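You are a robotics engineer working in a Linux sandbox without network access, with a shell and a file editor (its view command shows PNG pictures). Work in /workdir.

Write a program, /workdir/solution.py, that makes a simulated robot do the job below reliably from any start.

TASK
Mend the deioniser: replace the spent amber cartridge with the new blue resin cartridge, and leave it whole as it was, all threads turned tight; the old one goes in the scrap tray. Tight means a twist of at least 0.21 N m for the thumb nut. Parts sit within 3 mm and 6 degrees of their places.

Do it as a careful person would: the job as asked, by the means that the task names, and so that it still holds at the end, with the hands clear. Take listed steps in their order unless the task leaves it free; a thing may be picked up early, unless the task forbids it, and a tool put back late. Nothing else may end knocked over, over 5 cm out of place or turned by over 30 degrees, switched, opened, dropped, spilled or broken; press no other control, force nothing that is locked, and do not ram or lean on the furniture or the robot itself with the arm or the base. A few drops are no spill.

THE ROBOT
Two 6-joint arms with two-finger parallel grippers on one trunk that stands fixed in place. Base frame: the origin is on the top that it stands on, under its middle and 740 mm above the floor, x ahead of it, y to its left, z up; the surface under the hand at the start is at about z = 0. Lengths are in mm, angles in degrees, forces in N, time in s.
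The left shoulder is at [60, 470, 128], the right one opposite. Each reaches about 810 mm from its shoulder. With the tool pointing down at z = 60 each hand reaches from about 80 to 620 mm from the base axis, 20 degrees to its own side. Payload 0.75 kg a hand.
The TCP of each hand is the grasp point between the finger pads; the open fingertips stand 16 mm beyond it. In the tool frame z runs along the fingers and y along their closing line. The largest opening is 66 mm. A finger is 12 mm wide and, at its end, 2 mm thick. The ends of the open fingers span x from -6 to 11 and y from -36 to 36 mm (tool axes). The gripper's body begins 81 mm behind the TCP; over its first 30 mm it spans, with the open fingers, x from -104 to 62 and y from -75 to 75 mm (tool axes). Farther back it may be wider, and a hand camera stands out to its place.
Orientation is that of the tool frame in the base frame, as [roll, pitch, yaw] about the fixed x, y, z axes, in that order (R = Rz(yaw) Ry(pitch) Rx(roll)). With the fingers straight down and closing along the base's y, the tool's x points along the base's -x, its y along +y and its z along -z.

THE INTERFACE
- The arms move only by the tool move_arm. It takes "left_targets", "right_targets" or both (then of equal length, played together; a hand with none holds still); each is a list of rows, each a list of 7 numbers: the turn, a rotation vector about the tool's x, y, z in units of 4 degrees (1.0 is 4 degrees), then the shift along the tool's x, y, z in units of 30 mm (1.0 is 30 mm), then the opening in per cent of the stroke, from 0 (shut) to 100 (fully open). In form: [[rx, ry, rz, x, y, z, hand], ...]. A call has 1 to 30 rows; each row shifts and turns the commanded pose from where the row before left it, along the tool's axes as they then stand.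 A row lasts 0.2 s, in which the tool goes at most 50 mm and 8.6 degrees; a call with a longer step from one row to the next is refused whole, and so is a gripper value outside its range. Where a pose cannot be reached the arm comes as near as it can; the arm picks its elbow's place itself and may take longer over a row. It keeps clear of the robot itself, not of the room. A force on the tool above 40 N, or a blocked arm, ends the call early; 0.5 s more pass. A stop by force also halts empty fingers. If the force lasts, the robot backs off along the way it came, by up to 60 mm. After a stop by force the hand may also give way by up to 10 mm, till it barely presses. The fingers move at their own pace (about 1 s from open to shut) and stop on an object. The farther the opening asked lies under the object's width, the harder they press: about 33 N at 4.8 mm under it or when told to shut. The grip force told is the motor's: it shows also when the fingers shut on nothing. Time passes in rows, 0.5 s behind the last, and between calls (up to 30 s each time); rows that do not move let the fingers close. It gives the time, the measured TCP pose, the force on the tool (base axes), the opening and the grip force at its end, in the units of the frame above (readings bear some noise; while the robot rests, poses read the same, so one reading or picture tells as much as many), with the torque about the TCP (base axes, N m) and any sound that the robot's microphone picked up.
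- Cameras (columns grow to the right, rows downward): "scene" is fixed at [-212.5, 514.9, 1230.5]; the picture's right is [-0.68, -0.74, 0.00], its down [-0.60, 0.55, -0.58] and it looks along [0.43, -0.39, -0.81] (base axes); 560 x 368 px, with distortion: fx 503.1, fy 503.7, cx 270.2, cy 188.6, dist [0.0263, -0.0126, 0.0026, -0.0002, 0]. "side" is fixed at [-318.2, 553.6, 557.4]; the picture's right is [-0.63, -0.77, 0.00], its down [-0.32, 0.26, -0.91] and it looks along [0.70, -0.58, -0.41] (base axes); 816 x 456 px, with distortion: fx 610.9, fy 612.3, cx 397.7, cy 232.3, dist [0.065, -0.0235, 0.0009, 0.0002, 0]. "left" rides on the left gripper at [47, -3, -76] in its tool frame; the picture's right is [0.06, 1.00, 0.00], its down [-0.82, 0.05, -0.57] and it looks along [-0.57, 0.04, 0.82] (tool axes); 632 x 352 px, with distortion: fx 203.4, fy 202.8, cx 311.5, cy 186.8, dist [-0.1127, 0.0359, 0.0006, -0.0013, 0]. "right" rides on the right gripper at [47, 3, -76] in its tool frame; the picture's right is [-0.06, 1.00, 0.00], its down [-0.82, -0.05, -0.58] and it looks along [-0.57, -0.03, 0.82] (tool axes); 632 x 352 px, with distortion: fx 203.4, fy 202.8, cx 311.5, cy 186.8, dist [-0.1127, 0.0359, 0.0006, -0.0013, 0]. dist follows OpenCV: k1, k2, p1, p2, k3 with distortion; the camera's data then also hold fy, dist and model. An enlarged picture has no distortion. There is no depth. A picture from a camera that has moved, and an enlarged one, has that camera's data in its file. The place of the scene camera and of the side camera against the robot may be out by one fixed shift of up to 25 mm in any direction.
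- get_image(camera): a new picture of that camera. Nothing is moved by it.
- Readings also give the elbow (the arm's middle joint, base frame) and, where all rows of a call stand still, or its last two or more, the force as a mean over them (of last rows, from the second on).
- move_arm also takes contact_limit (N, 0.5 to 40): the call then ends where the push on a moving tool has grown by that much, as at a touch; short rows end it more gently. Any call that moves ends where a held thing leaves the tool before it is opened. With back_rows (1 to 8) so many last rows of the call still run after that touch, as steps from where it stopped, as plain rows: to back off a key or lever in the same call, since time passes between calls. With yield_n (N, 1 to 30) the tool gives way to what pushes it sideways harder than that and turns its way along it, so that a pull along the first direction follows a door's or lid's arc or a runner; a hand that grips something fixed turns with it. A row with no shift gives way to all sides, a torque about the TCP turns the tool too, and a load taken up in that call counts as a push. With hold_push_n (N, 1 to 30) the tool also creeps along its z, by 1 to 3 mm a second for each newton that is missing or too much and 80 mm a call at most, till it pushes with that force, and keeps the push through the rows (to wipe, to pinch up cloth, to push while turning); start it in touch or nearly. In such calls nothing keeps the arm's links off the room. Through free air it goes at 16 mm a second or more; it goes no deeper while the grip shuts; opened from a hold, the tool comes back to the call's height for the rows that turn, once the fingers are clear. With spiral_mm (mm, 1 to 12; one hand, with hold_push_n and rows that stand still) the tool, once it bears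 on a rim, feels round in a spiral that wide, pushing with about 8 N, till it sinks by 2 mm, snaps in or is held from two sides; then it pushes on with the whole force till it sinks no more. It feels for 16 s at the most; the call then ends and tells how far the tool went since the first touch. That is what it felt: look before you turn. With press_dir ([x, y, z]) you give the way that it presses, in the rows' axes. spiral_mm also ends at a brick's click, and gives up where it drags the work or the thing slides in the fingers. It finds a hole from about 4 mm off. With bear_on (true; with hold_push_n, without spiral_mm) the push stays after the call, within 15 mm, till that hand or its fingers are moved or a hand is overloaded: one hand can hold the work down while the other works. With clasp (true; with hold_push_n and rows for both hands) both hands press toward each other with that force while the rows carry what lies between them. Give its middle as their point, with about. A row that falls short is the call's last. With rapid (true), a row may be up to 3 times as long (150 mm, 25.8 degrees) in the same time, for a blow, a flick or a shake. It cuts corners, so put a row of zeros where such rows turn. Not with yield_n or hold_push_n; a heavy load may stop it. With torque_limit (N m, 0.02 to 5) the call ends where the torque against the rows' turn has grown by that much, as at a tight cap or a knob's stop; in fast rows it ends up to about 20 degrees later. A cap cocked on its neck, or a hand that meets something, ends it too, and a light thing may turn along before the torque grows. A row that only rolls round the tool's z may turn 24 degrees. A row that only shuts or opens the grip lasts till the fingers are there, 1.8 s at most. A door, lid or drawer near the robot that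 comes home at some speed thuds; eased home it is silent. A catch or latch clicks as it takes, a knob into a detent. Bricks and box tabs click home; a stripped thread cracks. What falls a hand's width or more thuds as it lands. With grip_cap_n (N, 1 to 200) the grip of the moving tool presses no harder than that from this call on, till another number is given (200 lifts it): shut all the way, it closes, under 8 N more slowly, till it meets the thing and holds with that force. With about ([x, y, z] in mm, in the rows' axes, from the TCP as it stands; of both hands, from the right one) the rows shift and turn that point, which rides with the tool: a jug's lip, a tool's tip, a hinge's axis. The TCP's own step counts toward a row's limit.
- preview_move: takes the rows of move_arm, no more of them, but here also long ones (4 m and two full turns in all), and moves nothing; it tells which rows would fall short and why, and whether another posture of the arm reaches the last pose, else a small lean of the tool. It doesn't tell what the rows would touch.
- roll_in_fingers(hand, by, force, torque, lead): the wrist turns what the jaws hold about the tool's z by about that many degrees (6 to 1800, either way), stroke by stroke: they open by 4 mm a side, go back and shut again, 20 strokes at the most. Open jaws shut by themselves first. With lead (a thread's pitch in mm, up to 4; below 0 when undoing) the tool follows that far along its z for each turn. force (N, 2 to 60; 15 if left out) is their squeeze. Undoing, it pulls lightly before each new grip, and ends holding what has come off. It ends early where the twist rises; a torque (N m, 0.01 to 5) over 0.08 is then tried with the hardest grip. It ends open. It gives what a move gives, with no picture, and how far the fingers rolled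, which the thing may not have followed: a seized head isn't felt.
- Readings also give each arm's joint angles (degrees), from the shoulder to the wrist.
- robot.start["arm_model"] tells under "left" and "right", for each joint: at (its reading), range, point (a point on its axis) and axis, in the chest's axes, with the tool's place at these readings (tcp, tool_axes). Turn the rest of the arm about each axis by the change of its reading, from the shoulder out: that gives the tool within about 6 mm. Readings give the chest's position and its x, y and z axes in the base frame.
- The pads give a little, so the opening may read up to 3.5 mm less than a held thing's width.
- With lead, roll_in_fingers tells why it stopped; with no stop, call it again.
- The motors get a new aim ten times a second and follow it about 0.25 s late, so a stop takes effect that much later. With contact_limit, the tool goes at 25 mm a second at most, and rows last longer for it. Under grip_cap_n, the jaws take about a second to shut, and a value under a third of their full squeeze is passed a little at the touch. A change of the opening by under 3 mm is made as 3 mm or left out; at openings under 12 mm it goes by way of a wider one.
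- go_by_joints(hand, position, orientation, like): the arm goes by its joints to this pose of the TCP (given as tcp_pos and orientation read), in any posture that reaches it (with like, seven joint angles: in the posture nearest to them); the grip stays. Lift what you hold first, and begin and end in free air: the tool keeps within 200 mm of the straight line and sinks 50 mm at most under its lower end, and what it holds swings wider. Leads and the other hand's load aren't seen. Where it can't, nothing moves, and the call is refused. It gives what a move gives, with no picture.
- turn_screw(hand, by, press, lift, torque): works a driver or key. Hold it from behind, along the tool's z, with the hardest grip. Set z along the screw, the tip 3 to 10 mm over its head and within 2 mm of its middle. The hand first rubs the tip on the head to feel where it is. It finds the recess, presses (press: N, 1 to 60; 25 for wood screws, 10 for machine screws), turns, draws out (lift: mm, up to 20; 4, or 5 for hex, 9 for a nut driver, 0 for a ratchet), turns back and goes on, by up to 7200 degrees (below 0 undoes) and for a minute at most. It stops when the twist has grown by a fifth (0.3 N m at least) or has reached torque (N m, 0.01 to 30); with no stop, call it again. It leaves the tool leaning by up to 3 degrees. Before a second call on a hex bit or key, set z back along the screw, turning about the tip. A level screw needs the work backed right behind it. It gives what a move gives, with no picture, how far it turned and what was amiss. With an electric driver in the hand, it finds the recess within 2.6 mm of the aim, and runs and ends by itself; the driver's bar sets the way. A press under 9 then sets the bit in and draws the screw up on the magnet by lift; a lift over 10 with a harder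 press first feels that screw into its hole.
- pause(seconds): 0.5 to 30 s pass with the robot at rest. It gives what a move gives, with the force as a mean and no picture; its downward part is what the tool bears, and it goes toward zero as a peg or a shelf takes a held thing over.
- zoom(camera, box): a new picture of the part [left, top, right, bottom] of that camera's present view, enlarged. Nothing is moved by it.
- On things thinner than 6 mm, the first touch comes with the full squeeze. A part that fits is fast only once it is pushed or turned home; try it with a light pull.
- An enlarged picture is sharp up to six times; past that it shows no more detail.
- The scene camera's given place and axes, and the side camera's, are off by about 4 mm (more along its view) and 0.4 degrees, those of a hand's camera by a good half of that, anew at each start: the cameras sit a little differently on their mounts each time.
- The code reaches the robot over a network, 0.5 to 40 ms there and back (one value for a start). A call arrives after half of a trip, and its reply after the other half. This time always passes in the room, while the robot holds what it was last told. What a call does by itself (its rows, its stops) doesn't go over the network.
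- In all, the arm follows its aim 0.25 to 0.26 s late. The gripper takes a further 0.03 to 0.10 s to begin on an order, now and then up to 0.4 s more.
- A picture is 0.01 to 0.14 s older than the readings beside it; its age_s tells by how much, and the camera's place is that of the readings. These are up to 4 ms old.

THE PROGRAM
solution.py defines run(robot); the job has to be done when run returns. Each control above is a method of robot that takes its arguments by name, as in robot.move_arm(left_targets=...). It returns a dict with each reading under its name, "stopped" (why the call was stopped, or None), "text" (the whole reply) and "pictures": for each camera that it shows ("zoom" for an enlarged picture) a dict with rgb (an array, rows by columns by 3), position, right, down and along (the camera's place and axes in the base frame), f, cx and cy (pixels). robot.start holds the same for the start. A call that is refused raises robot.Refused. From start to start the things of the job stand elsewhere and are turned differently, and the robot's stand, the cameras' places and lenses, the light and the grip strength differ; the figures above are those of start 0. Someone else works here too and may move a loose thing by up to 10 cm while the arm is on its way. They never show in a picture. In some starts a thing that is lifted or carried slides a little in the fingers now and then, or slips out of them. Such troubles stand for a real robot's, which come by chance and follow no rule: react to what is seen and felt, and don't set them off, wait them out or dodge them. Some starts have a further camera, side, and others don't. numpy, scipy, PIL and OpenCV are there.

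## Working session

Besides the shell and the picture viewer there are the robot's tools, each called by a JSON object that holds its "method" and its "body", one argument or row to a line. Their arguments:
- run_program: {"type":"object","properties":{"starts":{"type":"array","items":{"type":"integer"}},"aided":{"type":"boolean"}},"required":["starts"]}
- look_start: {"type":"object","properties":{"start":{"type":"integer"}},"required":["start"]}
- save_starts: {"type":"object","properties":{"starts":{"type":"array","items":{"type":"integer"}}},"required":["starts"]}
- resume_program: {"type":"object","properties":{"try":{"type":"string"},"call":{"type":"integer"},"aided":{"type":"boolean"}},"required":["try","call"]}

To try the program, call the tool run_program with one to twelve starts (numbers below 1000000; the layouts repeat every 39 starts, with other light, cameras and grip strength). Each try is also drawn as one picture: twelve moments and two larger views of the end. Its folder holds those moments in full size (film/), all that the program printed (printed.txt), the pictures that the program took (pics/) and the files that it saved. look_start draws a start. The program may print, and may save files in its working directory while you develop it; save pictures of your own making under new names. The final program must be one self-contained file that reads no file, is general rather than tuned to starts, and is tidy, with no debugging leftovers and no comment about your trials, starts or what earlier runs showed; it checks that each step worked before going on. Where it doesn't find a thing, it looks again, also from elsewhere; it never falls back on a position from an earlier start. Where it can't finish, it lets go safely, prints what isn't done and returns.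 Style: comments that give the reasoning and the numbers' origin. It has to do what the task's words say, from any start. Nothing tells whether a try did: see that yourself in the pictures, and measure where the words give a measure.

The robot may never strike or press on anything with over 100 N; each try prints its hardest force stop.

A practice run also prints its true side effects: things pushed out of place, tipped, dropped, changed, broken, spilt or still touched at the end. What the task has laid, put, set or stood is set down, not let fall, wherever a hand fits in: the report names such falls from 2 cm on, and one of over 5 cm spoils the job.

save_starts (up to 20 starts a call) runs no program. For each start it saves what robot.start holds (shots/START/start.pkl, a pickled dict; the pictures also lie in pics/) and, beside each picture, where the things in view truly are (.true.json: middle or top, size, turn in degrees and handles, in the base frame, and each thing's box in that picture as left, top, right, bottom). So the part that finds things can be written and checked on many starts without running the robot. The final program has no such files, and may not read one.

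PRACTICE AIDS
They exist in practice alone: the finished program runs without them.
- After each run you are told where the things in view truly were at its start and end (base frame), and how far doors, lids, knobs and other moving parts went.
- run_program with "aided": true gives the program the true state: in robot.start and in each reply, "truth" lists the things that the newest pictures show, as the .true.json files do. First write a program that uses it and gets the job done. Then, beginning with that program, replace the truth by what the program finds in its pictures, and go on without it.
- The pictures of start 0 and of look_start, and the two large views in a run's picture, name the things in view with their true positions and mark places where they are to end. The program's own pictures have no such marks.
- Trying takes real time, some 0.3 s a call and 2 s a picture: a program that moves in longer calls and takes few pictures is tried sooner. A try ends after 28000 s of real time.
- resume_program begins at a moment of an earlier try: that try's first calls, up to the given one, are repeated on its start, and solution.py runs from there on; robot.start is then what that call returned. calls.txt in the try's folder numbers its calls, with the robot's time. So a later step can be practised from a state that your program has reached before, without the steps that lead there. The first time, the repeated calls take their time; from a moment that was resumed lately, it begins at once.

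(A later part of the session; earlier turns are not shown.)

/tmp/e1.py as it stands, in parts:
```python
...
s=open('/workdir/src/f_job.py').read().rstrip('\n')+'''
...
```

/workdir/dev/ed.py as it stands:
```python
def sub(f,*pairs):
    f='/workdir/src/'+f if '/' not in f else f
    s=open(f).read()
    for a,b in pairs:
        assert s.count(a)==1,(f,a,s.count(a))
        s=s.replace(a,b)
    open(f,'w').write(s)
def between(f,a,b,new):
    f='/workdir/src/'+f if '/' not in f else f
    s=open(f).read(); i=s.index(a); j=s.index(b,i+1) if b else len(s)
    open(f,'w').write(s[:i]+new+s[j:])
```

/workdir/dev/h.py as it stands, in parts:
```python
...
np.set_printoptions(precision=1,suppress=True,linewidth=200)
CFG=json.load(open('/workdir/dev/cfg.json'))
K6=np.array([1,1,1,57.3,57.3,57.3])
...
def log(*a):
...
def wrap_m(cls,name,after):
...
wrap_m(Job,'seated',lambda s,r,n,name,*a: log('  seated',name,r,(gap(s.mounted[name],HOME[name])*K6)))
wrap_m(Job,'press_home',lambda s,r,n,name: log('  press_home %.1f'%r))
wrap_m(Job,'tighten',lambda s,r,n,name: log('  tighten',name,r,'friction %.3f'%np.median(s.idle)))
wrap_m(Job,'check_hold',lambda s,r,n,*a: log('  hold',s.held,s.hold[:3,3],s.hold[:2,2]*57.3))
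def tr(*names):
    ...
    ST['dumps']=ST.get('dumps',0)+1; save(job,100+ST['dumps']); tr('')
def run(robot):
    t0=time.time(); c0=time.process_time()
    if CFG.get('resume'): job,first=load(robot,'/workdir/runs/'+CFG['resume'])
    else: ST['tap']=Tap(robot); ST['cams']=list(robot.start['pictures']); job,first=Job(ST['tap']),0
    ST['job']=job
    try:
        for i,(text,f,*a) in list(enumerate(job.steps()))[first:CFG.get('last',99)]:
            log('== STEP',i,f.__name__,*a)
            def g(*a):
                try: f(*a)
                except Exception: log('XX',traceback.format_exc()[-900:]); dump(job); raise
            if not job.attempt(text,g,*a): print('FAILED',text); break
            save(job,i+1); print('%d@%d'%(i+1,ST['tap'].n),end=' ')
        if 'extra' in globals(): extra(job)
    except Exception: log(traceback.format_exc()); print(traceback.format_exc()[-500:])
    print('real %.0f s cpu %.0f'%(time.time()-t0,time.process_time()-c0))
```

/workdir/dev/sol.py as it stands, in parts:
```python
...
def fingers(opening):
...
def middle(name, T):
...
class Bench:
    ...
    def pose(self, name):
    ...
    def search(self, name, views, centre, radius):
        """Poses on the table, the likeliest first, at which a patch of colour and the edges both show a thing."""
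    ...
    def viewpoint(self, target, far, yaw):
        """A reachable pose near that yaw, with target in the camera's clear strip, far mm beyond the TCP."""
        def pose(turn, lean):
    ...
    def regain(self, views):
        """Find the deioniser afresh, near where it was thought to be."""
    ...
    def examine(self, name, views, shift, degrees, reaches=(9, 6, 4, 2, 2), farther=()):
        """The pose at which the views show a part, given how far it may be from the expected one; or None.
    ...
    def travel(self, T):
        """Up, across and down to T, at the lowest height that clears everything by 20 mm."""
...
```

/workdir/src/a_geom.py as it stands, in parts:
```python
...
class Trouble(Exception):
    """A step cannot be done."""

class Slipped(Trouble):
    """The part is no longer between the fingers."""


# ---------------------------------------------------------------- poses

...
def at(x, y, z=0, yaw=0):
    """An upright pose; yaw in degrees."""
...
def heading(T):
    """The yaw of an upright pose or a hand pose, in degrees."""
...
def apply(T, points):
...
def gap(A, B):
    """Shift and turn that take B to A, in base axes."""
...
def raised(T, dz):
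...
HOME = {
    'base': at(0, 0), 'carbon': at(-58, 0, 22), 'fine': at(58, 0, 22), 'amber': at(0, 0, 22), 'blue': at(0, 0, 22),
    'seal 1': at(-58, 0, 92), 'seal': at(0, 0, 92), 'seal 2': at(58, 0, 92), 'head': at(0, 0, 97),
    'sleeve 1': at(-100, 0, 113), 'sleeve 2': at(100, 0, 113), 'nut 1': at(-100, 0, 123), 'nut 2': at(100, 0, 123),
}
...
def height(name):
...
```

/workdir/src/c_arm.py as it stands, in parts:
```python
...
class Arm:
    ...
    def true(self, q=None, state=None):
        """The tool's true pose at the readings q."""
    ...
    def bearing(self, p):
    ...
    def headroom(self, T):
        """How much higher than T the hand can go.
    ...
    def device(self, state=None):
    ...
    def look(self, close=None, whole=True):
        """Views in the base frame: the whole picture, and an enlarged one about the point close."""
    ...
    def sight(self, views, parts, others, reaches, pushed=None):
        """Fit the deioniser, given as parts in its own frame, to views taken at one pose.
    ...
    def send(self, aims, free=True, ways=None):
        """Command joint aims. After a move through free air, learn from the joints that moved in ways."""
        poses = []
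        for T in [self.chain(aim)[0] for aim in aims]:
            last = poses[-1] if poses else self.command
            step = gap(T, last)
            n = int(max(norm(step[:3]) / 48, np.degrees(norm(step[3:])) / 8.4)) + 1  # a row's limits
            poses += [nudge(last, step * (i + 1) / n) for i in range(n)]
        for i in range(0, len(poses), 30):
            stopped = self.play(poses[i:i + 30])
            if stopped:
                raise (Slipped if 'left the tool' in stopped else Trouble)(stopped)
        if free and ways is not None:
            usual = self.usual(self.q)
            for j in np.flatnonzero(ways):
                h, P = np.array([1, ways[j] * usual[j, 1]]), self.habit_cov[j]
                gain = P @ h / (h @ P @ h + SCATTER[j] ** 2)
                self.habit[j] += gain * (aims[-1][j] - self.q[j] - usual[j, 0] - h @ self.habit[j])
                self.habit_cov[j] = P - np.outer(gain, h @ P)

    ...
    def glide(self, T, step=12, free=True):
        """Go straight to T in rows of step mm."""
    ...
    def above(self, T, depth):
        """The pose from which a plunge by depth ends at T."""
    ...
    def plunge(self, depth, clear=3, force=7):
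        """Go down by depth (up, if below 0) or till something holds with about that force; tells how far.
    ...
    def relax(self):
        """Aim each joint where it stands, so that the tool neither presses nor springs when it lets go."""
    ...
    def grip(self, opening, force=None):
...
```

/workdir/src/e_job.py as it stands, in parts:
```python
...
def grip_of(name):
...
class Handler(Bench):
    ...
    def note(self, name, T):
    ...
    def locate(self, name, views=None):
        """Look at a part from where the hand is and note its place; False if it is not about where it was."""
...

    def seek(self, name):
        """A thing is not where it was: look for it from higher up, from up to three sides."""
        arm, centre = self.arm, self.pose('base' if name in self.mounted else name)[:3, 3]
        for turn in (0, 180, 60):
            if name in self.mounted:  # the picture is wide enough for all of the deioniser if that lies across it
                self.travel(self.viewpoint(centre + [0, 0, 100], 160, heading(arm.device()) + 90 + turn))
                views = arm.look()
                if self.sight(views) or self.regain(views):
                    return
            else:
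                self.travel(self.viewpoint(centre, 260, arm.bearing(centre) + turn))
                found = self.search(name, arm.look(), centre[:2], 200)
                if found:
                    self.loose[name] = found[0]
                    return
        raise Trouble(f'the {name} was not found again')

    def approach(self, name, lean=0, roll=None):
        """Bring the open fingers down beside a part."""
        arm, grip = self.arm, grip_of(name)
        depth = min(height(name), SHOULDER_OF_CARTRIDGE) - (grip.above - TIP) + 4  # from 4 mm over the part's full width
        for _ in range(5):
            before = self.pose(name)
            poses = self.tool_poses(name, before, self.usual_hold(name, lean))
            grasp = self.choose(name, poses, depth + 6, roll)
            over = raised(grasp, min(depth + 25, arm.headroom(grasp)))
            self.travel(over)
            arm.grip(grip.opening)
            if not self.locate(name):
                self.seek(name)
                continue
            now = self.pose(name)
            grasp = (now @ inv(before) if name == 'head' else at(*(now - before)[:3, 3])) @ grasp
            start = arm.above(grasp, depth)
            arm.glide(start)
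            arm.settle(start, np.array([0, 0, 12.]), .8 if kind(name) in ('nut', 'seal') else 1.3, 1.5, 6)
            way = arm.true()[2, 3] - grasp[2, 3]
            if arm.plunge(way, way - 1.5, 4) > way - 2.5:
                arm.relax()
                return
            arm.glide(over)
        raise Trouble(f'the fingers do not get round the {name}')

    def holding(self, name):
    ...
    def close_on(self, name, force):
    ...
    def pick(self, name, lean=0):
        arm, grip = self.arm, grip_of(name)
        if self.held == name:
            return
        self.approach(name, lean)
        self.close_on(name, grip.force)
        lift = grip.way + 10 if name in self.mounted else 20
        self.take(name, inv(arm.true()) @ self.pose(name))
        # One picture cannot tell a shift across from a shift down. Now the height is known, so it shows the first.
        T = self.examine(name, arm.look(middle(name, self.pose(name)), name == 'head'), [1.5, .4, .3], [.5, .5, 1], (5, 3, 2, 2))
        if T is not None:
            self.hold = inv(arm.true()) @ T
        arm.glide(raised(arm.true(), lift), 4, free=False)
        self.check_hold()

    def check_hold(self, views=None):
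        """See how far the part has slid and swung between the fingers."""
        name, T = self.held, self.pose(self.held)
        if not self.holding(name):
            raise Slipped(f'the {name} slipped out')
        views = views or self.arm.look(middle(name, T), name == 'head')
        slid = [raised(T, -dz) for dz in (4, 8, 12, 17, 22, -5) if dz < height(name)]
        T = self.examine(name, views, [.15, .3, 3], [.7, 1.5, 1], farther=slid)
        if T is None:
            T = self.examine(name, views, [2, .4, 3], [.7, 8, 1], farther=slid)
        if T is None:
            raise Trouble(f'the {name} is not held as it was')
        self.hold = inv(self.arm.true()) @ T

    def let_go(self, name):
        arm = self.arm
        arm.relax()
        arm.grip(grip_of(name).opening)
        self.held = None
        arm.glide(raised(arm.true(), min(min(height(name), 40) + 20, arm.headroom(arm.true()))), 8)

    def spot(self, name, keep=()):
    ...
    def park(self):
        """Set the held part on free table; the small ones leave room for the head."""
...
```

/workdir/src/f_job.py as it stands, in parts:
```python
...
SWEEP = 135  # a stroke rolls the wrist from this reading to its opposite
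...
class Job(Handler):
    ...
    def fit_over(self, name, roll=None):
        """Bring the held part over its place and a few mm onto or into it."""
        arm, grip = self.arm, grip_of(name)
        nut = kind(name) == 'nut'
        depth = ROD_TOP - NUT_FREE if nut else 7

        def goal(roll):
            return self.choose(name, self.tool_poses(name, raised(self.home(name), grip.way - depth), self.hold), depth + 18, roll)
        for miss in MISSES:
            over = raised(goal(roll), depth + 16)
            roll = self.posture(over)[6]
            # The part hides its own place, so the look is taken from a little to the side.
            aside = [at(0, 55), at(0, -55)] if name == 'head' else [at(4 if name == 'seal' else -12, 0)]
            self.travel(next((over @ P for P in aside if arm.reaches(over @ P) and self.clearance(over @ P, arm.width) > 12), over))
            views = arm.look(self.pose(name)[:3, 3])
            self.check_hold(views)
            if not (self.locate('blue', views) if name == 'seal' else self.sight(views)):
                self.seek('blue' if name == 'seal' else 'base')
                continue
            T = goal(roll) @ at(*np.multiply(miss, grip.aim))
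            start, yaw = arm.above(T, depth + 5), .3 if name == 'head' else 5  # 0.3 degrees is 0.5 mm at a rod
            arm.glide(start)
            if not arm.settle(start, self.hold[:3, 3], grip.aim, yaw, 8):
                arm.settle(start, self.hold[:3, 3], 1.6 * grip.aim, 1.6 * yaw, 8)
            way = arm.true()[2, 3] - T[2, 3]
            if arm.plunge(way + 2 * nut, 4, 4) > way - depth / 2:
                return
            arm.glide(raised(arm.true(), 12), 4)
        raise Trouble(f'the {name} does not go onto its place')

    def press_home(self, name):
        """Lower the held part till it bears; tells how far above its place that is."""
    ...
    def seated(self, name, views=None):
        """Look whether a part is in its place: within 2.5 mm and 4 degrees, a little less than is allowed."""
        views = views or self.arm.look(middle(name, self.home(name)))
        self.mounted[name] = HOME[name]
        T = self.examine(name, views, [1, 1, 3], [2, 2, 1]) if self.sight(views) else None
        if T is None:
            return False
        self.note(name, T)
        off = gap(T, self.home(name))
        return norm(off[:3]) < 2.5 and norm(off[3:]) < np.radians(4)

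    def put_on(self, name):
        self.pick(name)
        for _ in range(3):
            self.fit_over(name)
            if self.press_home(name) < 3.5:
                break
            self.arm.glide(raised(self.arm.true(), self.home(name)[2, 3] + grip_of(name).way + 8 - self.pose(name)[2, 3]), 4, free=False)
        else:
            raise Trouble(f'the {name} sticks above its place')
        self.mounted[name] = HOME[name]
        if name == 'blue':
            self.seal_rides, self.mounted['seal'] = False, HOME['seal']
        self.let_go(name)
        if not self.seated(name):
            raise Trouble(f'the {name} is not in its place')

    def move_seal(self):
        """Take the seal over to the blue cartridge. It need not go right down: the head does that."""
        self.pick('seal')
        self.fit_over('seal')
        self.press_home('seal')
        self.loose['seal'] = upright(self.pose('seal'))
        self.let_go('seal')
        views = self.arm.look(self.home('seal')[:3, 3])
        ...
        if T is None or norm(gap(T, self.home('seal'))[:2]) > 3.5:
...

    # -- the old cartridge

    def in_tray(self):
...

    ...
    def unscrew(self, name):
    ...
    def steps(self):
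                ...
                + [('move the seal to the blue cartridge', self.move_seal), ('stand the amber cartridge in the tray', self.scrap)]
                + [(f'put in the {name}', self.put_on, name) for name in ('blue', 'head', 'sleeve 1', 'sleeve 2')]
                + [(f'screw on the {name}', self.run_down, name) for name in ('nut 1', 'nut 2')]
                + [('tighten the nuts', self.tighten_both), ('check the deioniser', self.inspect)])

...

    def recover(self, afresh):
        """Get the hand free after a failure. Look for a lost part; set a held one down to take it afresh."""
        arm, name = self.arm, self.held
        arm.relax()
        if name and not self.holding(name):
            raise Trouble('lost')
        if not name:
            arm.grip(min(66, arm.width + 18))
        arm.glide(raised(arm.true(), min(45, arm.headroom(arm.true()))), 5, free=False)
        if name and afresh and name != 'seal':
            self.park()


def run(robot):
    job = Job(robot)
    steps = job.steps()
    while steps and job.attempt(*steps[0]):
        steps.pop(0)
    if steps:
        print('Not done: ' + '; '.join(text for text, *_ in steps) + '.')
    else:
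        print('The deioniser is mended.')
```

{"method": "run_program", "body": {
  "starts": [3,2,8,9,11,12,13,14,15,17],
  "aided": true
}}

```text
start 3: the program ran to its end; ended at 47 s after 39 calls; force stops 0; side effects: di resin is still touched; picture: runs/039_start3/film.png
truly, at the start (base frame, mm): deioniser base middle [286.0, 176.0, 67.0], turned -52.0 degrees; carbon cartridge middle [250.0, 222.0, 64.0], turned -52.0 degrees; blue resin cartridge middle [405.0, 391.0, 42.0], turned -1.0 degrees; fine filter cartridge middle [321.0, 130.0, 64.0], turned -52.0 degrees; deioniser head middle [286.0, 176.0, 105.0], turned -52.0 degrees; pressure sleeve middle [224.0, 255.0, 118.0], turned -52.0 degrees; pressure sleeve middle [347.0, 97.0, 118.0], turned -52.0 degrees; thumb nut middle [224.0, 255.0, 131.0], turned -52.0 degrees; thumb nut middle [347.0, 97.0, 131.0], turned -52.0 degrees; spent amber cartridge middle [286.0, 176.0, 64.0], turned -52.0 degrees; spent tray top [177.0, -56.0, 4.0], turned 121.0 degrees; sonde body middle [340.0, -480.0, 38.0], turned -90.0 degrees; battery middle [248.0, -355.0, 30.0], turned -90.0 degrees; sealing ring middle [215.0, -480.0, 16.0], turned -90.0 degrees; battery middle [202.0, -355.0, 30.0], turned -90.0 degrees; seal rest middle [215.0, -480.0, 7.0], turned -90.0 degrees
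truly, at the end (base frame, mm): deioniser base middle [286.0, 176.0, 67.0], turned -52.0 degrees; carbon cartridge middle [250.0, 222.0, 64.0], turned -52.0 degrees; blue resin cartridge middle [408.0, 388.0, 59.0], turned -3.0 degrees; fine filter cartridge middle [321.0, 130.0, 64.0], turned -52.0 degrees; deioniser head middle [286.0, 176.0, 105.0], turned -52.0 degrees; pressure sleeve middle [224.0, 255.0, 118.0], turned -52.0 degrees; pressure sleeve middle [347.0, 97.0, 118.0], turned -52.0 degrees; thumb nut middle [224.0, 255.0, 131.0], turned -52.0 degrees; thumb nut middle [347.0, 97.0, 131.0], turned -52.0 degrees; spent amber cartridge middle [286.0, 176.0, 64.0], turned -52.0 degrees; spent tray top [177.0, -56.0, 4.0], turned 121.0 degrees; leaflet middle [549.0, 106.0, 133.0], turned -85.0 degrees; sonde body middle [340.0, -480.0, 38.0], turned -90.0 degrees; battery middle [248.0, -355.0, 30.0], turned -90.0 degrees; sealing ring middle [215.0, -480.0, 16.0], turned -90.0 degrees; battery middle [202.0, -355.0, 30.0], turned -90.0 degrees
1@20 hold [ 4.3 -0.4 60.6]
hold [ 4.3 -0.3 60.7]
hold [ 4.3 -0.3 61.3]
real 44 s cpu 7

start 2: the program ran to its end; ended at 46 s after 38 calls; force stops 0; side effects: di resin is still touched; picture: runs/039_start2/film.png
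truly, at the start (base frame, mm): deioniser base middle [261.0, 217.0, 67.0], turned -104.0 degrees; carbon cartridge middle [276.0, 273.0, 64.0], turned -104.0 degrees; blue resin cartridge middle [428.0, 161.0, 42.0], turned 33.0 degrees; fine filter cartridge middle [247.0, 161.0, 64.0], turned -104.0 degrees; deioniser head middle [261.0, 217.0, 105.0], turned -104.0 degrees; pressure sleeve middle [286.0, 314.0, 118.0], turned -104.0 degrees; pressure sleeve middle [237.0, 120.0, 118.0], turned -104.0 degrees; thumb nut middle [286.0, 314.0, 131.0], turned -104.0 degrees; thumb nut middle [237.0, 120.0, 131.0], turned -104.0 degrees; spent amber cartridge middle [261.0, 217.0, 64.0], turned -104.0 degrees; spent tray top [297.0, -72.0, 4.0], turned -123.0 degrees; sealing ring middle [265.0, -430.0, 16.0], turned -90.0 degrees; sonde body middle [390.0, -430.0, 38.0], turned -90.0 degrees; seal rest middle [265.0, -430.0, 7.0], turned -90.0 degrees; battery middle [298.0, -305.0, 30.0], turned -90.0 degrees; battery middle [252.0, -305.0, 30.0], turned -90.0 degrees
truly, at the end (base frame, mm): deioniser base middle [261.0, 217.0, 67.0], turned -104.0 degrees; carbon cartridge middle [276.0, 273.0, 64.0], turned -104.0 degrees; blue resin cartridge middle [429.0, 158.0, 63.0], turned 32.0 degrees; fine filter cartridge middle [247.0, 161.0, 64.0], turned -104.0 degrees; deioniser head middle [261.0, 217.0, 105.0], turned -104.0 degrees; pressure sleeve middle [286.0, 314.0, 118.0], turned -104.0 degrees; pressure sleeve middle [237.0, 120.0, 118.0], turned -104.0 degrees; thumb nut middle [286.0, 314.0, 131.0], turned -104.0 degrees; thumb nut middle [237.0, 120.0, 131.0], turned -104.0 degrees; spent amber cartridge middle [261.0, 217.0, 64.0], turned -104.0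 degrees; spent tray top [297.0, -72.0, 4.0], turned -123.0 degrees; leaflet middle [606.0, 277.0, 133.0], turned -85.0 degrees; scrap tray middle [297.0, -72.0, 12.0], turned -123.0 degrees; sealing ring middle [265.0, -430.0, 16.0], turned -90.0 degrees; sonde body middle [390.0, -430.0, 38.0], turned -90.0 degrees; seal rest middle [265.0, -430.0, 7.0], turned -90.0 degrees
1@20 hold [ 0.7  0.6 61. ]
hold [ 0.8  0.6 62.5]
hold [ 0.7  0.6 61.7]
real 47 s cpu 9

start 8: the program ran to its end; ended at 50 s after 41 calls; force stops 0; side effects: di resin is still touched; picture: runs/039_start8/film.png
truly, at the start (base frame, mm): deioniser base middle [232.0, 155.0, 67.0], turned -32.0 degrees; carbon cartridge middle [183.0, 186.0, 64.0], turned -32.0 degrees; blue resin cartridge middle [362.0, 356.0, 42.0], turned 90.0 degrees; fine filter cartridge middle [282.0, 124.0, 64.0], turned -32.0 degrees; deioniser head middle [232.0, 155.0, 105.0], turned -32.0 degrees; pressure sleeve middle [148.0, 208.0, 118.0], turned -32.0 degrees; pressure sleeve middle [317.0, 102.0, 118.0], turned -32.0 degrees; thumb nut middle [148.0, 208.0, 131.0], turned -32.0 degrees; thumb nut middle [317.0, 102.0, 131.0], turned -32.0 degrees; spent amber cartridge middle [232.0, 155.0, 64.0], turned -32.0 degrees; spent tray top [317.0, -106.0, 4.0], turned -84.0 degrees; sonde body middle [340.0, -480.0, 38.0], turned -90.0 degrees; sealing ring middle [215.0, -480.0, 16.0], turned -90.0 degrees; battery middle [248.0, -355.0, 30.0], turned -90.0 degrees; seal rest middle [215.0, -480.0, 7.0], turned -90.0 degrees; battery middle [202.0, -355.0, 30.0], turned -90.0 degrees
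truly, at the end (base frame, mm): deioniser base middle [232.0, 155.0, 67.0], turned -32.0 degrees; carbon cartridge middle [183.0, 186.0, 64.0], turned -32.0 degrees; blue resin cartridge middle [361.0, 357.0, 59.0], turned 90.0 degrees; fine filter cartridge middle [282.0, 124.0, 64.0], turned -32.0 degrees; deioniser head middle [232.0, 155.0, 105.0], turned -32.0 degrees; pressure sleeve middle [148.0, 208.0, 118.0], turned -32.0 degrees; pressure sleeve middle [317.0, 102.0, 118.0], turned -32.0 degrees; thumb nut middle [148.0, 208.0, 131.0], turned -32.0 degrees; thumb nut middle [317.0, 102.0, 131.0], turned -32.0 degrees; spent amber cartridge middle [232.0, 155.0, 64.0], turned -32.0 degrees; spent tray top [317.0, -106.0, 4.0], turned -84.0 degrees; leaflet middle [553.0, 172.0, 133.0], turned -85.0 degrees; sonde body middle [340.0, -480.0, 38.0], turned -90.0 degrees; sealing ring middle [215.0, -480.0, 16.0], turned -90.0 degrees; battery middle [248.0, -355.0, 30.0], turned -90.0 degrees; seal rest middle [215.0, -480.0, 7.0], turned -90.0 degrees
1@20 hold [ 1.6 -0.6 61.8]
hold [ 1.6 -1.  61.1]
hold [ 1.5 -0.6 61.5]
real 39 s cpu 7

start 9: the program ran to its end; ended at 57 s after 46 calls; force stops 0; side effects: di resin is still touched; picture: runs/039_start9/film.png
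truly, at the start (base frame, mm): deioniser base middle [389.0, 251.0, 67.0], turned -85.0 degrees; carbon cartridge middle [384.0, 309.0, 64.0], turned -85.0 degrees; blue resin cartridge middle [196.0, 263.0, 42.0], turned 147.0 degrees; fine filter cartridge middle [393.0, 193.0, 64.0], turned -85.0 degrees; deioniser head middle [389.0, 251.0, 105.0], turned -85.0 degrees; pressure sleeve middle [380.0, 350.0, 118.0], turned -85.0 degrees; pressure sleeve middle [397.0, 151.0, 118.0], turned -85.0 degrees; thumb nut middle [380.0, 350.0, 131.0], turned -85.0 degrees; thumb nut middle [397.0, 151.0, 131.0], turned -85.0 degrees; spent amber cartridge middle [389.0, 251.0, 64.0], turned -85.0 degrees; spent tray top [301.0, 34.0, 4.0], turned 99.0 degrees; sealing ring middle [265.0, -480.0, 16.0], turned -90.0 degrees; battery middle [298.0, -355.0, 30.0], turned -90.0 degrees; sonde body middle [390.0, -480.0, 38.0], turned -90.0 degrees; battery middle [252.0, -355.0, 30.0], turned -90.0 degrees; seal rest middle [265.0, -480.0, 7.0], turned -90.0 degrees
truly, at the end (base frame, mm): deioniser base middle [389.0, 251.0, 67.0], turned -85.0 degrees; carbon cartridge middle [384.0, 309.0, 64.0], turned -85.0 degrees; blue resin cartridge middle [198.0, 264.0, 60.0], turned 148.0 degrees; fine filter cartridge middle [393.0, 193.0, 64.0], turned -85.0 degrees; deioniser head middle [389.0, 251.0, 105.0], turned -85.0 degrees; pressure sleeve middle [380.0, 350.0, 118.0], turned -85.0 degrees; pressure sleeve middle [397.0, 151.0, 118.0], turned -85.0 degrees; thumb nut middle [380.0, 350.0, 131.0], turned -85.0 degrees; thumb nut middle [397.0, 151.0, 131.0], turned -85.0 degrees; spent amber cartridge middle [389.0, 251.0, 64.0], turned -85.0 degrees; spent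 tray top [301.0, 34.0, 4.0], turned 99.0 degrees; scrap tray middle [301.0, 34.0, 12.0], turned 99.0 degrees; sealing ring middle [265.0, -480.0, 16.0], turned -90.0 degrees; battery middle [298.0, -355.0, 30.0], turned -90.0 degrees; sonde body middle [390.0, -480.0, 38.0], turned -90.0 degrees; battery middle [252.0, -355.0, 30.0], turned -90.0 degrees
1@21 hold [ 3.  -0.4 61.4]
hold [ 2.9 -0.3 61.6]
hold [ 2.9 -0.3 61.9]
real 42 s cpu 9

start 11: the program ran to its end; ended at 48 s after 39 calls; force stops 0; side effects: di resin is still touched; picture: runs/039_start11/film.png
truly, at the start (base frame, mm): deioniser base middle [277.0, 161.0, 67.0], turned -58.0 degrees; carbon cartridge middle [246.0, 210.0, 64.0], turned -58.0 degrees; blue resin cartridge middle [448.0, 443.0, 42.0], turned -102.0 degrees; fine filter cartridge middle [308.0, 112.0, 64.0], turned -58.0 degrees; deioniser head middle [277.0, 161.0, 105.0], turned -58.0 degrees; pressure sleeve middle [223.0, 246.0, 118.0], turned -58.0 degrees; pressure sleeve middle [330.0, 76.0, 118.0], turned -58.0 degrees; thumb nut middle [223.0, 246.0, 131.0], turned -58.0 degrees; thumb nut middle [330.0, 76.0, 131.0], turned -58.0 degrees; spent amber cartridge middle [277.0, 161.0, 64.0], turned -58.0 degrees; spent tray top [226.0, -88.0, 4.0], turned -60.0 degrees; sealing ring middle [265.0, -480.0, 16.0], turned -90.0 degrees; battery middle [298.0, -355.0, 30.0], turned -90.0 degrees; battery middle [252.0, -355.0, 30.0], turned -90.0 degrees; sonde body middle [390.0, -480.0, 38.0], turned -90.0 degrees; seal rest middle [265.0, -480.0, 7.0], turned -90.0 degrees
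truly, at the end (base frame, mm): deioniser base middle [277.0, 161.0, 67.0], turned -58.0 degrees; carbon cartridge middle [246.0, 210.0, 64.0], turned -58.0 degrees; cartridge seal middle [246.0, 210.0, 94.0], turned -58.0 degrees; blue resin cartridge middle [449.0, 445.0, 61.0], turned -102.0 degrees; fine filter cartridge middle [308.0, 112.0, 64.0], turned -58.0 degrees; deioniser head middle [277.0, 161.0, 105.0], turned -58.0 degrees; pressure sleeve middle [223.0, 246.0, 118.0], turned -58.0 degrees; pressure sleeve middle [330.0, 76.0, 118.0], turned -58.0 degrees; thumb nut middle [223.0, 246.0, 131.0], turned -58.0 degrees; thumb nut middle [330.0, 76.0, 131.0], turned -58.0 degrees; spent amber cartridge middle [277.0, 161.0, 64.0], turned -58.0 degrees; spent tray top [226.0, -88.0, 4.0], turned -60.0 degrees; sealing ring middle [265.0, -480.0, 16.0], turned -90.0 degrees; battery middle [298.0, -355.0, 30.0], turned -90.0 degrees; battery middle [252.0, -355.0, 30.0], turned -90.0 degrees; sonde body middle [390.0, -480.0, 38.0], turned -90.0 degrees
1@20 hold [ 1.5  0.1 62.5]
hold [ 1.6 -0.3 62.3]
hold [ 1.5  0.4 61.5]
real 42 s cpu 8

start 12: the program ran to its end; ended at 49 s after 39 calls; force stops 0; side effects: di resin is still touched; picture: runs/039_start12/film.png
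truly, at the start (base frame, mm): deioniser base middle [228.0, 239.0, 67.0], turned -91.0 degrees; carbon cartridge middle [229.0, 297.0, 64.0], turned -91.0 degrees; blue resin cartridge middle [420.0, 160.0, 42.0], turned 27.0 degrees; fine filter cartridge middle [227.0, 181.0, 64.0], turned -91.0 degrees; deioniser head middle [228.0, 239.0, 105.0], turned -91.0 degrees; pressure sleeve middle [230.0, 338.0, 118.0], turned -91.0 degrees; pressure sleeve middle [227.0, 139.0, 118.0], turned -91.0 degrees; thumb nut middle [230.0, 339.0, 131.0], turned -91.0 degrees; thumb nut middle [227.0, 139.0, 131.0], turned -91.0 degrees; spent amber cartridge middle [228.0, 239.0, 64.0], turned -91.0 degrees; spent tray top [321.0, 19.0, 4.0], turned -94.0 degrees; sonde body middle [340.0, -480.0, 38.0], turned -90.0 degrees; battery middle [248.0, -355.0, 30.0], turned -90.0 degrees; sealing ring middle [215.0, -480.0, 16.0], turned -90.0 degrees; battery middle [202.0, -355.0, 30.0], turned -90.0 degrees; seal rest middle [215.0, -480.0, 7.0], turned -90.0 degrees
truly, at the end (base frame, mm): deioniser base middle [228.0, 239.0, 67.0], turned -91.0 degrees; carbon cartridge middle [229.0, 297.0, 64.0], turned -91.0 degrees; blue resin cartridge middle [418.0, 164.0, 59.0], turned 32.0 degrees; fine filter cartridge middle [227.0, 181.0, 64.0], turned -91.0 degrees; deioniser head middle [228.0, 239.0, 105.0], turned -91.0 degrees; pressure sleeve middle [230.0, 338.0, 118.0], turned -91.0 degrees; pressure sleeve middle [227.0, 139.0, 118.0], turned -91.0 degrees; thumb nut middle [230.0, 339.0, 131.0], turned -91.0 degrees; thumb nut middle [227.0, 139.0, 131.0], turned -91.0 degrees; spent amber cartridge middle [228.0, 239.0, 64.0], turned -91.0 degrees; spent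 tray top [321.0, 19.0, 4.0], turned -94.0 degrees; leaflet middle [579.0, 140.0, 133.0], turned -90.0 degrees; scrap tray middle [321.0, 19.0, 12.0], turned -94.0 degrees; sonde body middle [340.0, -480.0, 38.0], turned -90.0 degrees; battery middle [248.0, -355.0, 30.0], turned -90.0 degrees; sealing ring middle [215.0, -480.0, 16.0], turned -90.0 degrees
1@20 hold [ 3.3 -0.4 57.8]
hold [ 3.1 -0.5 57.2]
hold [ 3.1 -0.9 58.5]
real 48 s cpu 9

start 13: the program ran to its end; ended at 47 s after 37 calls; force stops 0; side effects: di resin is still touched; picture: runs/039_start13/film.png
truly, at the start (base frame, mm): deioniser base middle [222.0, 188.0, 67.0], turned -102.0 degrees; carbon cartridge middle [234.0, 244.0, 64.0], turned -102.0 degrees; blue resin cartridge middle [338.0, 291.0, 42.0], turned 80.0 degrees; fine filter cartridge middle [210.0, 131.0, 64.0], turned -102.0 degrees; deioniser head middle [222.0, 188.0, 105.0], turned -102.0 degrees; pressure sleeve middle [244.0, 285.0, 118.0], turned -102.0 degrees; pressure sleeve middle [201.0, 90.0, 118.0], turned -102.0 degrees; thumb nut middle [244.0, 285.0, 131.0], turned -102.0 degrees; thumb nut middle [201.0, 90.0, 131.0], turned -102.0 degrees; spent amber cartridge middle [222.0, 188.0, 64.0], turned -102.0 degrees; spent tray top [418.0, 55.0, 4.0], turned -82.0 degrees; sealing ring middle [265.0, -480.0, 16.0], turned -90.0 degrees; battery middle [298.0, -355.0, 30.0], turned -90.0 degrees; sonde body middle [390.0, -480.0, 38.0], turned -90.0 degrees; battery middle [252.0, -355.0, 30.0], turned -90.0 degrees; seal rest middle [265.0, -480.0, 7.0], turned -90.0 degrees
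truly, at the end (base frame, mm): deioniser base middle [222.0, 188.0, 67.0], turned -102.0 degrees; carbon cartridge middle [234.0, 244.0, 64.0], turned -102.0 degrees; blue resin cartridge middle [340.0, 289.0, 63.0], turned 79.0 degrees; fine filter cartridge middle [210.0, 131.0, 64.0], turned -102.0 degrees; deioniser head middle [222.0, 188.0, 105.0], turned -102.0 degrees; pressure sleeve middle [244.0, 285.0, 118.0], turned -102.0 degrees; thumb nut middle [244.0, 285.0, 131.0], turned -102.0 degrees; thumb nut middle [201.0, 90.0, 131.0], turned -102.0 degrees; spent amber cartridge middle [222.0, 188.0, 64.0], turned -102.0 degrees; spent tray top [418.0, 55.0, 4.0], turned -82.0 degrees; scrap tray middle [418.0, 55.0, 12.0], turned -82.0 degrees; leaflet middle [609.0, 122.0, 133.0], turned -90.0 degrees; sealing ring middle [265.0, -480.0, 16.0], turned -90.0 degrees; battery middle [298.0, -355.0, 30.0], turned -90.0 degrees; sonde body middle [390.0, -480.0, 38.0], turned -90.0 degrees; battery middle [252.0, -355.0, 30.0], turned -90.0 degrees
1@20 hold [ 2.5  0.8 61.3]
hold [ 2.5  0.8 61.2]
hold [ 2.5  0.8 60.5]
real 43 s cpu 8

start 14: the program ran to its end; ended at 49 s after 39 calls; force stops 0; side effects: di resin is still touched; picture: runs/039_start14/film.png
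truly, at the start (base frame, mm): deioniser base middle [323.0, 138.0, 67.0], turned -71.0 degrees; carbon cartridge middle [304.0, 193.0, 64.0], turned -71.0 degrees; blue resin cartridge middle [338.0, 331.0, 42.0], turned -47.0 degrees; fine filter cartridge middle [342.0, 83.0, 64.0], turned -71.0 degrees; deioniser head middle [323.0, 138.0, 105.0], turned -71.0 degrees; pressure sleeve middle [291.0, 232.0, 118.0], turned -71.0 degrees; pressure sleeve middle [355.0, 43.0, 118.0], turned -71.0 degrees; thumb nut middle [291.0, 232.0, 131.0], turned -71.0 degrees; thumb nut middle [355.0, 43.0, 131.0], turned -71.0 degrees; spent amber cartridge middle [323.0, 138.0, 64.0], turned -71.0 degrees; spent tray top [343.0, -81.0, 4.0], turned -97.0 degrees; sonde body middle [340.0, -480.0, 38.0], turned -90.0 degrees; sealing ring middle [215.0, -480.0, 16.0], turned -90.0 degrees; battery middle [248.0, -355.0, 30.0], turned -90.0 degrees; seal rest middle [215.0, -480.0, 7.0], turned -90.0 degrees; battery middle [202.0, -355.0, 30.0], turned -90.0 degrees
truly, at the end (base frame, mm): deioniser base middle [323.0, 138.0, 67.0], turned -71.0 degrees; carbon cartridge middle [304.0, 193.0, 64.0], turned -71.0 degrees; blue resin cartridge middle [338.0, 333.0, 59.0], turned -46.0 degrees; fine filter cartridge middle [342.0, 83.0, 64.0], turned -71.0 degrees; deioniser head middle [323.0, 138.0, 105.0], turned -71.0 degrees; pressure sleeve middle [291.0, 232.0, 118.0], turned -71.0 degrees; pressure sleeve middle [355.0, 43.0, 118.0], turned -71.0 degrees; thumb nut middle [291.0, 232.0, 131.0], turned -71.0 degrees; thumb nut middle [355.0, 43.0, 131.0], turned -71.0 degrees; spent amber cartridge middle [323.0, 138.0, 64.0], turned -71.0 degrees; spent tray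 top [343.0, -81.0, 4.0], turned -97.0 degrees; sonde body middle [340.0, -480.0, 38.0], turned -90.0 degrees; leaflet middle [552.0, 99.0, 133.0], turned -94.0 degrees; sealing ring middle [215.0, -480.0, 16.0], turned -90.0 degrees; battery middle [248.0, -355.0, 30.0], turned -90.0 degrees; seal rest middle [215.0, -480.0, 7.0], turned -90.0 degrees
1@20 hold [ 2.1  0.4 60.6]
hold [ 2.1  0.5 60.9]
hold [ 2.1  0.4 61.1]
real 44 s cpu 8

start 15: the program ran to its end; ended at 48 s after 41 calls; force stops 0; side effects: di resin is still touched; picture: runs/039_start15/film.png
truly, at the start (base frame, mm): deioniser base middle [205.0, 219.0, 67.0], turned -67.0 degrees; carbon cartridge middle [182.0, 273.0, 64.0], turned -67.0 degrees; blue resin cartridge middle [414.0, 342.0, 42.0], turned -2.0 degrees; fine filter cartridge middle [228.0, 166.0, 64.0], turned -67.0 degrees; deioniser head middle [205.0, 219.0, 105.0], turned -67.0 degrees; pressure sleeve middle [165.0, 311.0, 118.0], turned -67.0 degrees; pressure sleeve middle [245.0, 127.0, 118.0], turned -67.0 degrees; thumb nut middle [165.0, 311.0, 131.0], turned -67.0 degrees; thumb nut middle [245.0, 128.0, 131.0], turned -67.0 degrees; spent amber cartridge middle [205.0, 219.0, 64.0], turned -67.0 degrees; spent tray top [305.0, -48.0, 4.0], turned -109.0 degrees; sonde body middle [340.0, -430.0, 38.0], turned -90.0 degrees; sealing ring middle [215.0, -430.0, 16.0], turned -90.0 degrees; seal rest middle [215.0, -430.0, 7.0], turned -90.0 degrees; battery middle [248.0, -305.0, 30.0], turned -90.0 degrees; battery middle [202.0, -305.0, 30.0], turned -90.0 degrees
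truly, at the end (base frame, mm): deioniser base middle [205.0, 219.0, 67.0], turned -67.0 degrees; carbon cartridge middle [182.0, 273.0, 64.0], turned -67.0 degrees; blue resin cartridge middle [421.0, 345.0, 60.0], turned -2.0 degrees; fine filter cartridge middle [228.0, 166.0, 64.0], turned -67.0 degrees; deioniser head middle [205.0, 219.0, 105.0], turned -67.0 degrees; pressure sleeve middle [165.0, 311.0, 118.0], turned -67.0 degrees; pressure sleeve middle [245.0, 127.0, 118.0], turned -67.0 degrees; thumb nut middle [165.0, 311.0, 131.0], turned -67.0 degrees; thumb nut middle [245.0, 128.0, 131.0], turned -67.0 degrees; spent amber cartridge middle [205.0, 219.0, 64.0], turned -67.0 degrees; spent tray top [305.0, -48.0, 4.0], turned -109.0 degrees; leaflet middle [576.0, 224.0, 133.0], turned -90.0 degrees; sonde body middle [340.0, -430.0, 38.0], turned -90.0 degrees; sealing ring middle [215.0, -430.0, 16.0], turned -90.0 degrees; seal rest middle [215.0, -430.0, 7.0], turned -90.0 degrees; battery middle [248.0, -305.0, 30.0], turned -90.0 degrees
1@20 hold [ 2.2  0.3 62.4]
hold [ 2.2 -0.  65.8]
hold [ 2.2 -0.2 66.1]
real 44 s cpu 7

start 17: the program ran to its end; ended at 55 s after 44 calls; force stops 0; side effects: di resin is still touched; picture: runs/039_start17/film.png
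truly, at the start (base frame, mm): deioniser base middle [358.0, 193.0, 67.0], turned -91.0 degrees; carbon cartridge middle [359.0, 251.0, 64.0], turned -91.0 degrees; blue resin cartridge middle [214.0, 174.0, 42.0], turned 93.0 degrees; fine filter cartridge middle [357.0, 135.0, 64.0], turned -91.0 degrees; deioniser head middle [358.0, 193.0, 105.0], turned -91.0 degrees; pressure sleeve middle [360.0, 293.0, 118.0], turned -91.0 degrees; pressure sleeve middle [356.0, 93.0, 118.0], turned -91.0 degrees; thumb nut middle [360.0, 293.0, 131.0], turned -91.0 degrees; thumb nut middle [356.0, 93.0, 131.0], turned -91.0 degrees; spent amber cartridge middle [358.0, 193.0, 64.0], turned -91.0 degrees; spent tray top [352.0, -45.0, 4.0], turned 116.0 degrees; sonde body middle [340.0, -480.0, 38.0], turned -90.0 degrees; sealing ring middle [215.0, -480.0, 16.0], turned -90.0 degrees; battery middle [248.0, -355.0, 30.0], turned -90.0 degrees; seal rest middle [215.0, -480.0, 7.0], turned -90.0 degrees; battery middle [202.0, -355.0, 30.0], turned -90.0 degrees
truly, at the end (base frame, mm): deioniser base middle [358.0, 193.0, 67.0], turned -91.0 degrees; carbon cartridge middle [359.0, 251.0, 64.0], turned -91.0 degrees; blue resin cartridge middle [219.0, 179.0, 61.0], turned 94.0 degrees; fine filter cartridge middle [357.0, 135.0, 64.0], turned -91.0 degrees; deioniser head middle [358.0, 193.0, 105.0], turned -91.0 degrees; pressure sleeve middle [360.0, 293.0, 118.0], turned -91.0 degrees; pressure sleeve middle [356.0, 93.0, 118.0], turned -91.0 degrees; thumb nut middle [360.0, 293.0, 131.0], turned -91.0 degrees; thumb nut middle [356.0, 93.0, 131.0], turned -91.0 degrees; spent amber cartridge middle [358.0, 193.0, 64.0], turned -91.0 degrees; spent tray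 top [352.0, -45.0, 4.0], turned 116.0 degrees; scrap tray middle [352.0, -45.0, 12.0], turned 116.0 degrees; sonde body middle [340.0, -480.0, 38.0], turned -90.0 degrees; sealing ring middle [215.0, -480.0, 16.0], turned -90.0 degrees; battery middle [248.0, -355.0, 30.0], turned -90.0 degrees; seal rest middle [215.0, -480.0, 7.0], turned -90.0 degrees
1@20 hold [ 0.3  0.1 61.7]
hold [ 0.3  0.1 60.5]
hold [ 0.3  0.1 61.2]
real 50 s cpu 9
```

```bash
cd /workdir && cat > /tmp/e3.py <<'EOF'
import sys; sys.path.insert(0,'/workdir/dev')
from ed import *
between('e_job.py',"    def seek(self, name)","    def approach",'''    def seek_base(self):
        """Find the deioniser again. The picture is wide enough for all of it if it lies across."""
        arm = self.arm
        for side in (90, -90, 45):
            self.travel(self.viewpoint(apply(arm.device(), [0, 0, 100]), 160, heading(arm.device()) + side))
            views = arm.look()
            if self.sight(views) or self.regain(views):
                return
        raise Trouble('the deioniser was not found again')

    def perched(self, name, views=None):
        """Look whether a part is on its rod or spigot or in its cup, at whatever height, and note where."""
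        home = self.arm.device() @ HOME[name]
        views = views or self.arm.look(middle(name, home))
        self.mounted[name] = HOME[name]
        if not self.sight(views):
            return False
        home = self.pose(name)
        T = self.examine(name, views, [1, 1, 3], [2, 2, 1], farther=[raised(home, dz) for dz in range(6, grip_of(name).way, 6)])
        if T is not None:
            self.note(name, T)
        return T is not None

    def seek(self, name):
        """A part is not where it was: look for it on its place, if it was there, then on the table from three sides."""
        arm, centre = self.arm, self.pose(name)[:3, 3] * [1, 1, 0]
        if name in self.mounted:
            self.seek_base()
            for side in (90, -90):
                self.travel(self.viewpoint(middle(name, self.pose(name)), 70, heading(arm.device()) + side))
                if self.perched(name):
                    return
            del self.mounted[name]
            self.loose[name] = at(*centre)
        for turn in (0, 180, 60):
            self.travel(self.viewpoint(centre, 260, arm.bearing(centre) + turn))
            found = self.search(name, arm.look(), centre[:2], 200)
            if found:
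                self.loose[name] = found[0]
                return
        raise Trouble(f'the {name} was not found again')

''')
between('e_job.py',"    def check_hold(self","    def let_go",'''    def check_hold(self, views=None):
        """See how far the part has slid and swung between the fingers; False if the pictures do not tell."""
        name, T = self.held, self.pose(self.held)
        if not self.holding(name):
            raise Trouble(f'the {name} slipped out')
        views = views or self.arm.look(middle(name, T), name == 'head')
        slid = [raised(T, -dz) for dz in (4, 8, 12, 17, 22, 28, -5) if dz < height(name)]
        T = self.examine(name, views, [.15, .3, 3], [.7, 1.5, 1], farther=slid)
        if T is None:
            T = self.examine(name, views, [2, .4, 3], [.7, 8, 1], farther=slid)
        if T is not None:
            self.hold = inv(self.arm.true()) @ T
        return T is not None

''')
sub('e_job.py',("""        self.check_hold()
        start = arm.above(goal, 8)
        arm.glide(start)
        arm.plunge(arm.true()[2, 3] - goal[2, 3] + 6, 7, 4)
""","""        sure = self.check_hold()
        goal = raised(goal, T[2, 3] - (goal @ self.hold)[2, 3])
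        if sure:
            arm.glide(arm.above(goal, 8))
        arm.plunge(arm.true()[2, 3] - goal[2, 3] + 6, 7, 4)
"""),
("""        self.close_on(name, grip.force)
        lift""","""        # A seal that no spigot keeps round is squashed by 0.35 mm per N.
        self.close_on(name, 2 if name == 'seal' and self.pose(name)[2, 3] < 40 else grip.force)
        lift"""))
sub('a_geom.py',('''

class Slipped(Trouble):
    """The part is no longer between the fingers."""
''',''))
sub('c_arm.py',("raise (Slipped if 'left the tool' in stopped else Trouble)(stopped)","raise Trouble(stopped)"))
sub('f_job.py',("""            self.check_hold(views)
            if not (self.locate('blue', views) if name == 'seal' else self.sight(views)):
                self.seek('blue' if name == 'seal' else 'base')
                continue
""","""            if not self.check_hold(views):
                raise Trouble(f'the {name} is not held as it was')
            if name == 'seal' and not self.locate('blue', views):
                self.seek('blue')
                continue
            if name != 'seal' and not self.sight(views):
                self.seek_base()
                continue
"""),
("""        views = views or self.arm.look(middle(name, self.home(name)))
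        self.mounted[name] = HOME[name]
        T = self.examine(name, views, [1, 1, 3], [2, 2, 1]) if self.sight(views) else None
        if T is None:
            return False
        self.note(name, T)
        off = gap(T, self.home(name))
""","""        if not self.perched(name, views):
            return False
        off = gap(self.pose(name), self.home(name))
"""),
("""        if name == 'blue':
            self.seal_rides, self.mounted['seal'] = False, HOME['seal']
""",""),
("""        arm = self.arm
        self.pick(name)
        self.fit_over(name, SWEEP)
""","""        arm = self.arm
        if name in self.mounted:  # an attempt that failed may have left it askew on the thread
            self.unscrew(name)
        self.pick(name)
        self.fit_over(name, SWEEP)
"""))
between('f_job.py',"    def move_seal","    # -- the old",'''    def sealed(self):
        """Look whether the seal lies round the blue cartridge's spigot. It need not be right down: the head does that."""
        self.seal_rides, self.loose['seal'] = False, self.home('seal')
        views = self.arm.look(self.home('seal')[:3, 3])
        T = self.examine('seal', views, [2, 2, 4], [5, 5, 1]) if self.locate('blue', views) else None
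        if T is not None and norm(gap(T, self.home('seal'))[:2]) < 3.5:
            self.seal_rides = True
            del self.loose['seal']
        return self.seal_rides

    def move_seal(self):
        if self.seal_rides and self.sealed():
            return
        self.pick('seal')
        self.fit_over('seal')
        self.press_home('seal')
        self.let_go('seal')
        if not self.sealed():
            raise Trouble('the seal is not on the blue cartridge')

''')
between('f_job.py',"    def recover","def run(",'''    def recover(self, afresh):
        """Get the hand free after a failure. Look for a lost part; set a held one down, if it is to be taken afresh."""
        arm, name = self.arm, self.held
        arm.relax()
        if name:
            arm.grip(0)  # the fingers take a moment to close on the gap that a part has left
        lost = name and not self.holding(name)
        if lost:
            T, self.held = self.pose(name), None
            if norm(gap(T, arm.device() @ HOME[name])[:2]) < 25:
                self.mounted[name] = HOME[name]
            else:
                self.loose[name] = at(*T[:2, 3], 0, heading(T))
        if not self.held:
            arm.grip(max(min(66, arm.width + 18), 36))
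        arm.glide(raised(arm.true(), min(45, arm.headroom(arm.true()))), 5, free=False)
        if lost and name == 'seal' and norm(gap(T, self.home(name))[:2]) < 25 and self.sealed():
            return
        if lost:
            self.seek(name)
        elif name and afresh and name != 'seal':
            self.park()


''')
sub('f_job.py',("""                + [(f'put in the {name}', self.put_on, name) for name in ('blue', 'head', 'sleeve 1', 'sleeve 2')]
""","""                + [('put in the blue cartridge', self.put_on, 'blue'), ('make sure of its seal', self.move_seal)]
                + [(f'put on the {name}', self.put_on, name) for name in ('head', 'sleeve 1', 'sleeve 2')]
"""))
sub('/workdir/dev/h.py',("log('  hold',s.held,s.hold[:3,3],s.hold[:2,2]*57.3))","log('  hold',s.held,s.hold[:3,3],s.hold[:2,2]*57.3,r))"),
("wrap_m(Job,'press_home'","wrap_m(Job,'seek',lambda s,r,n,name: log('  SOUGHT',name,s.pose(name)[:3,3],name in s.mounted))\nwrap_m(Job,'press_home'"))
EOF
python /tmp/e3.py; echo '{"draw":0}' > dev/cfg.json && python build.py h
```

```text
1626 lines
```

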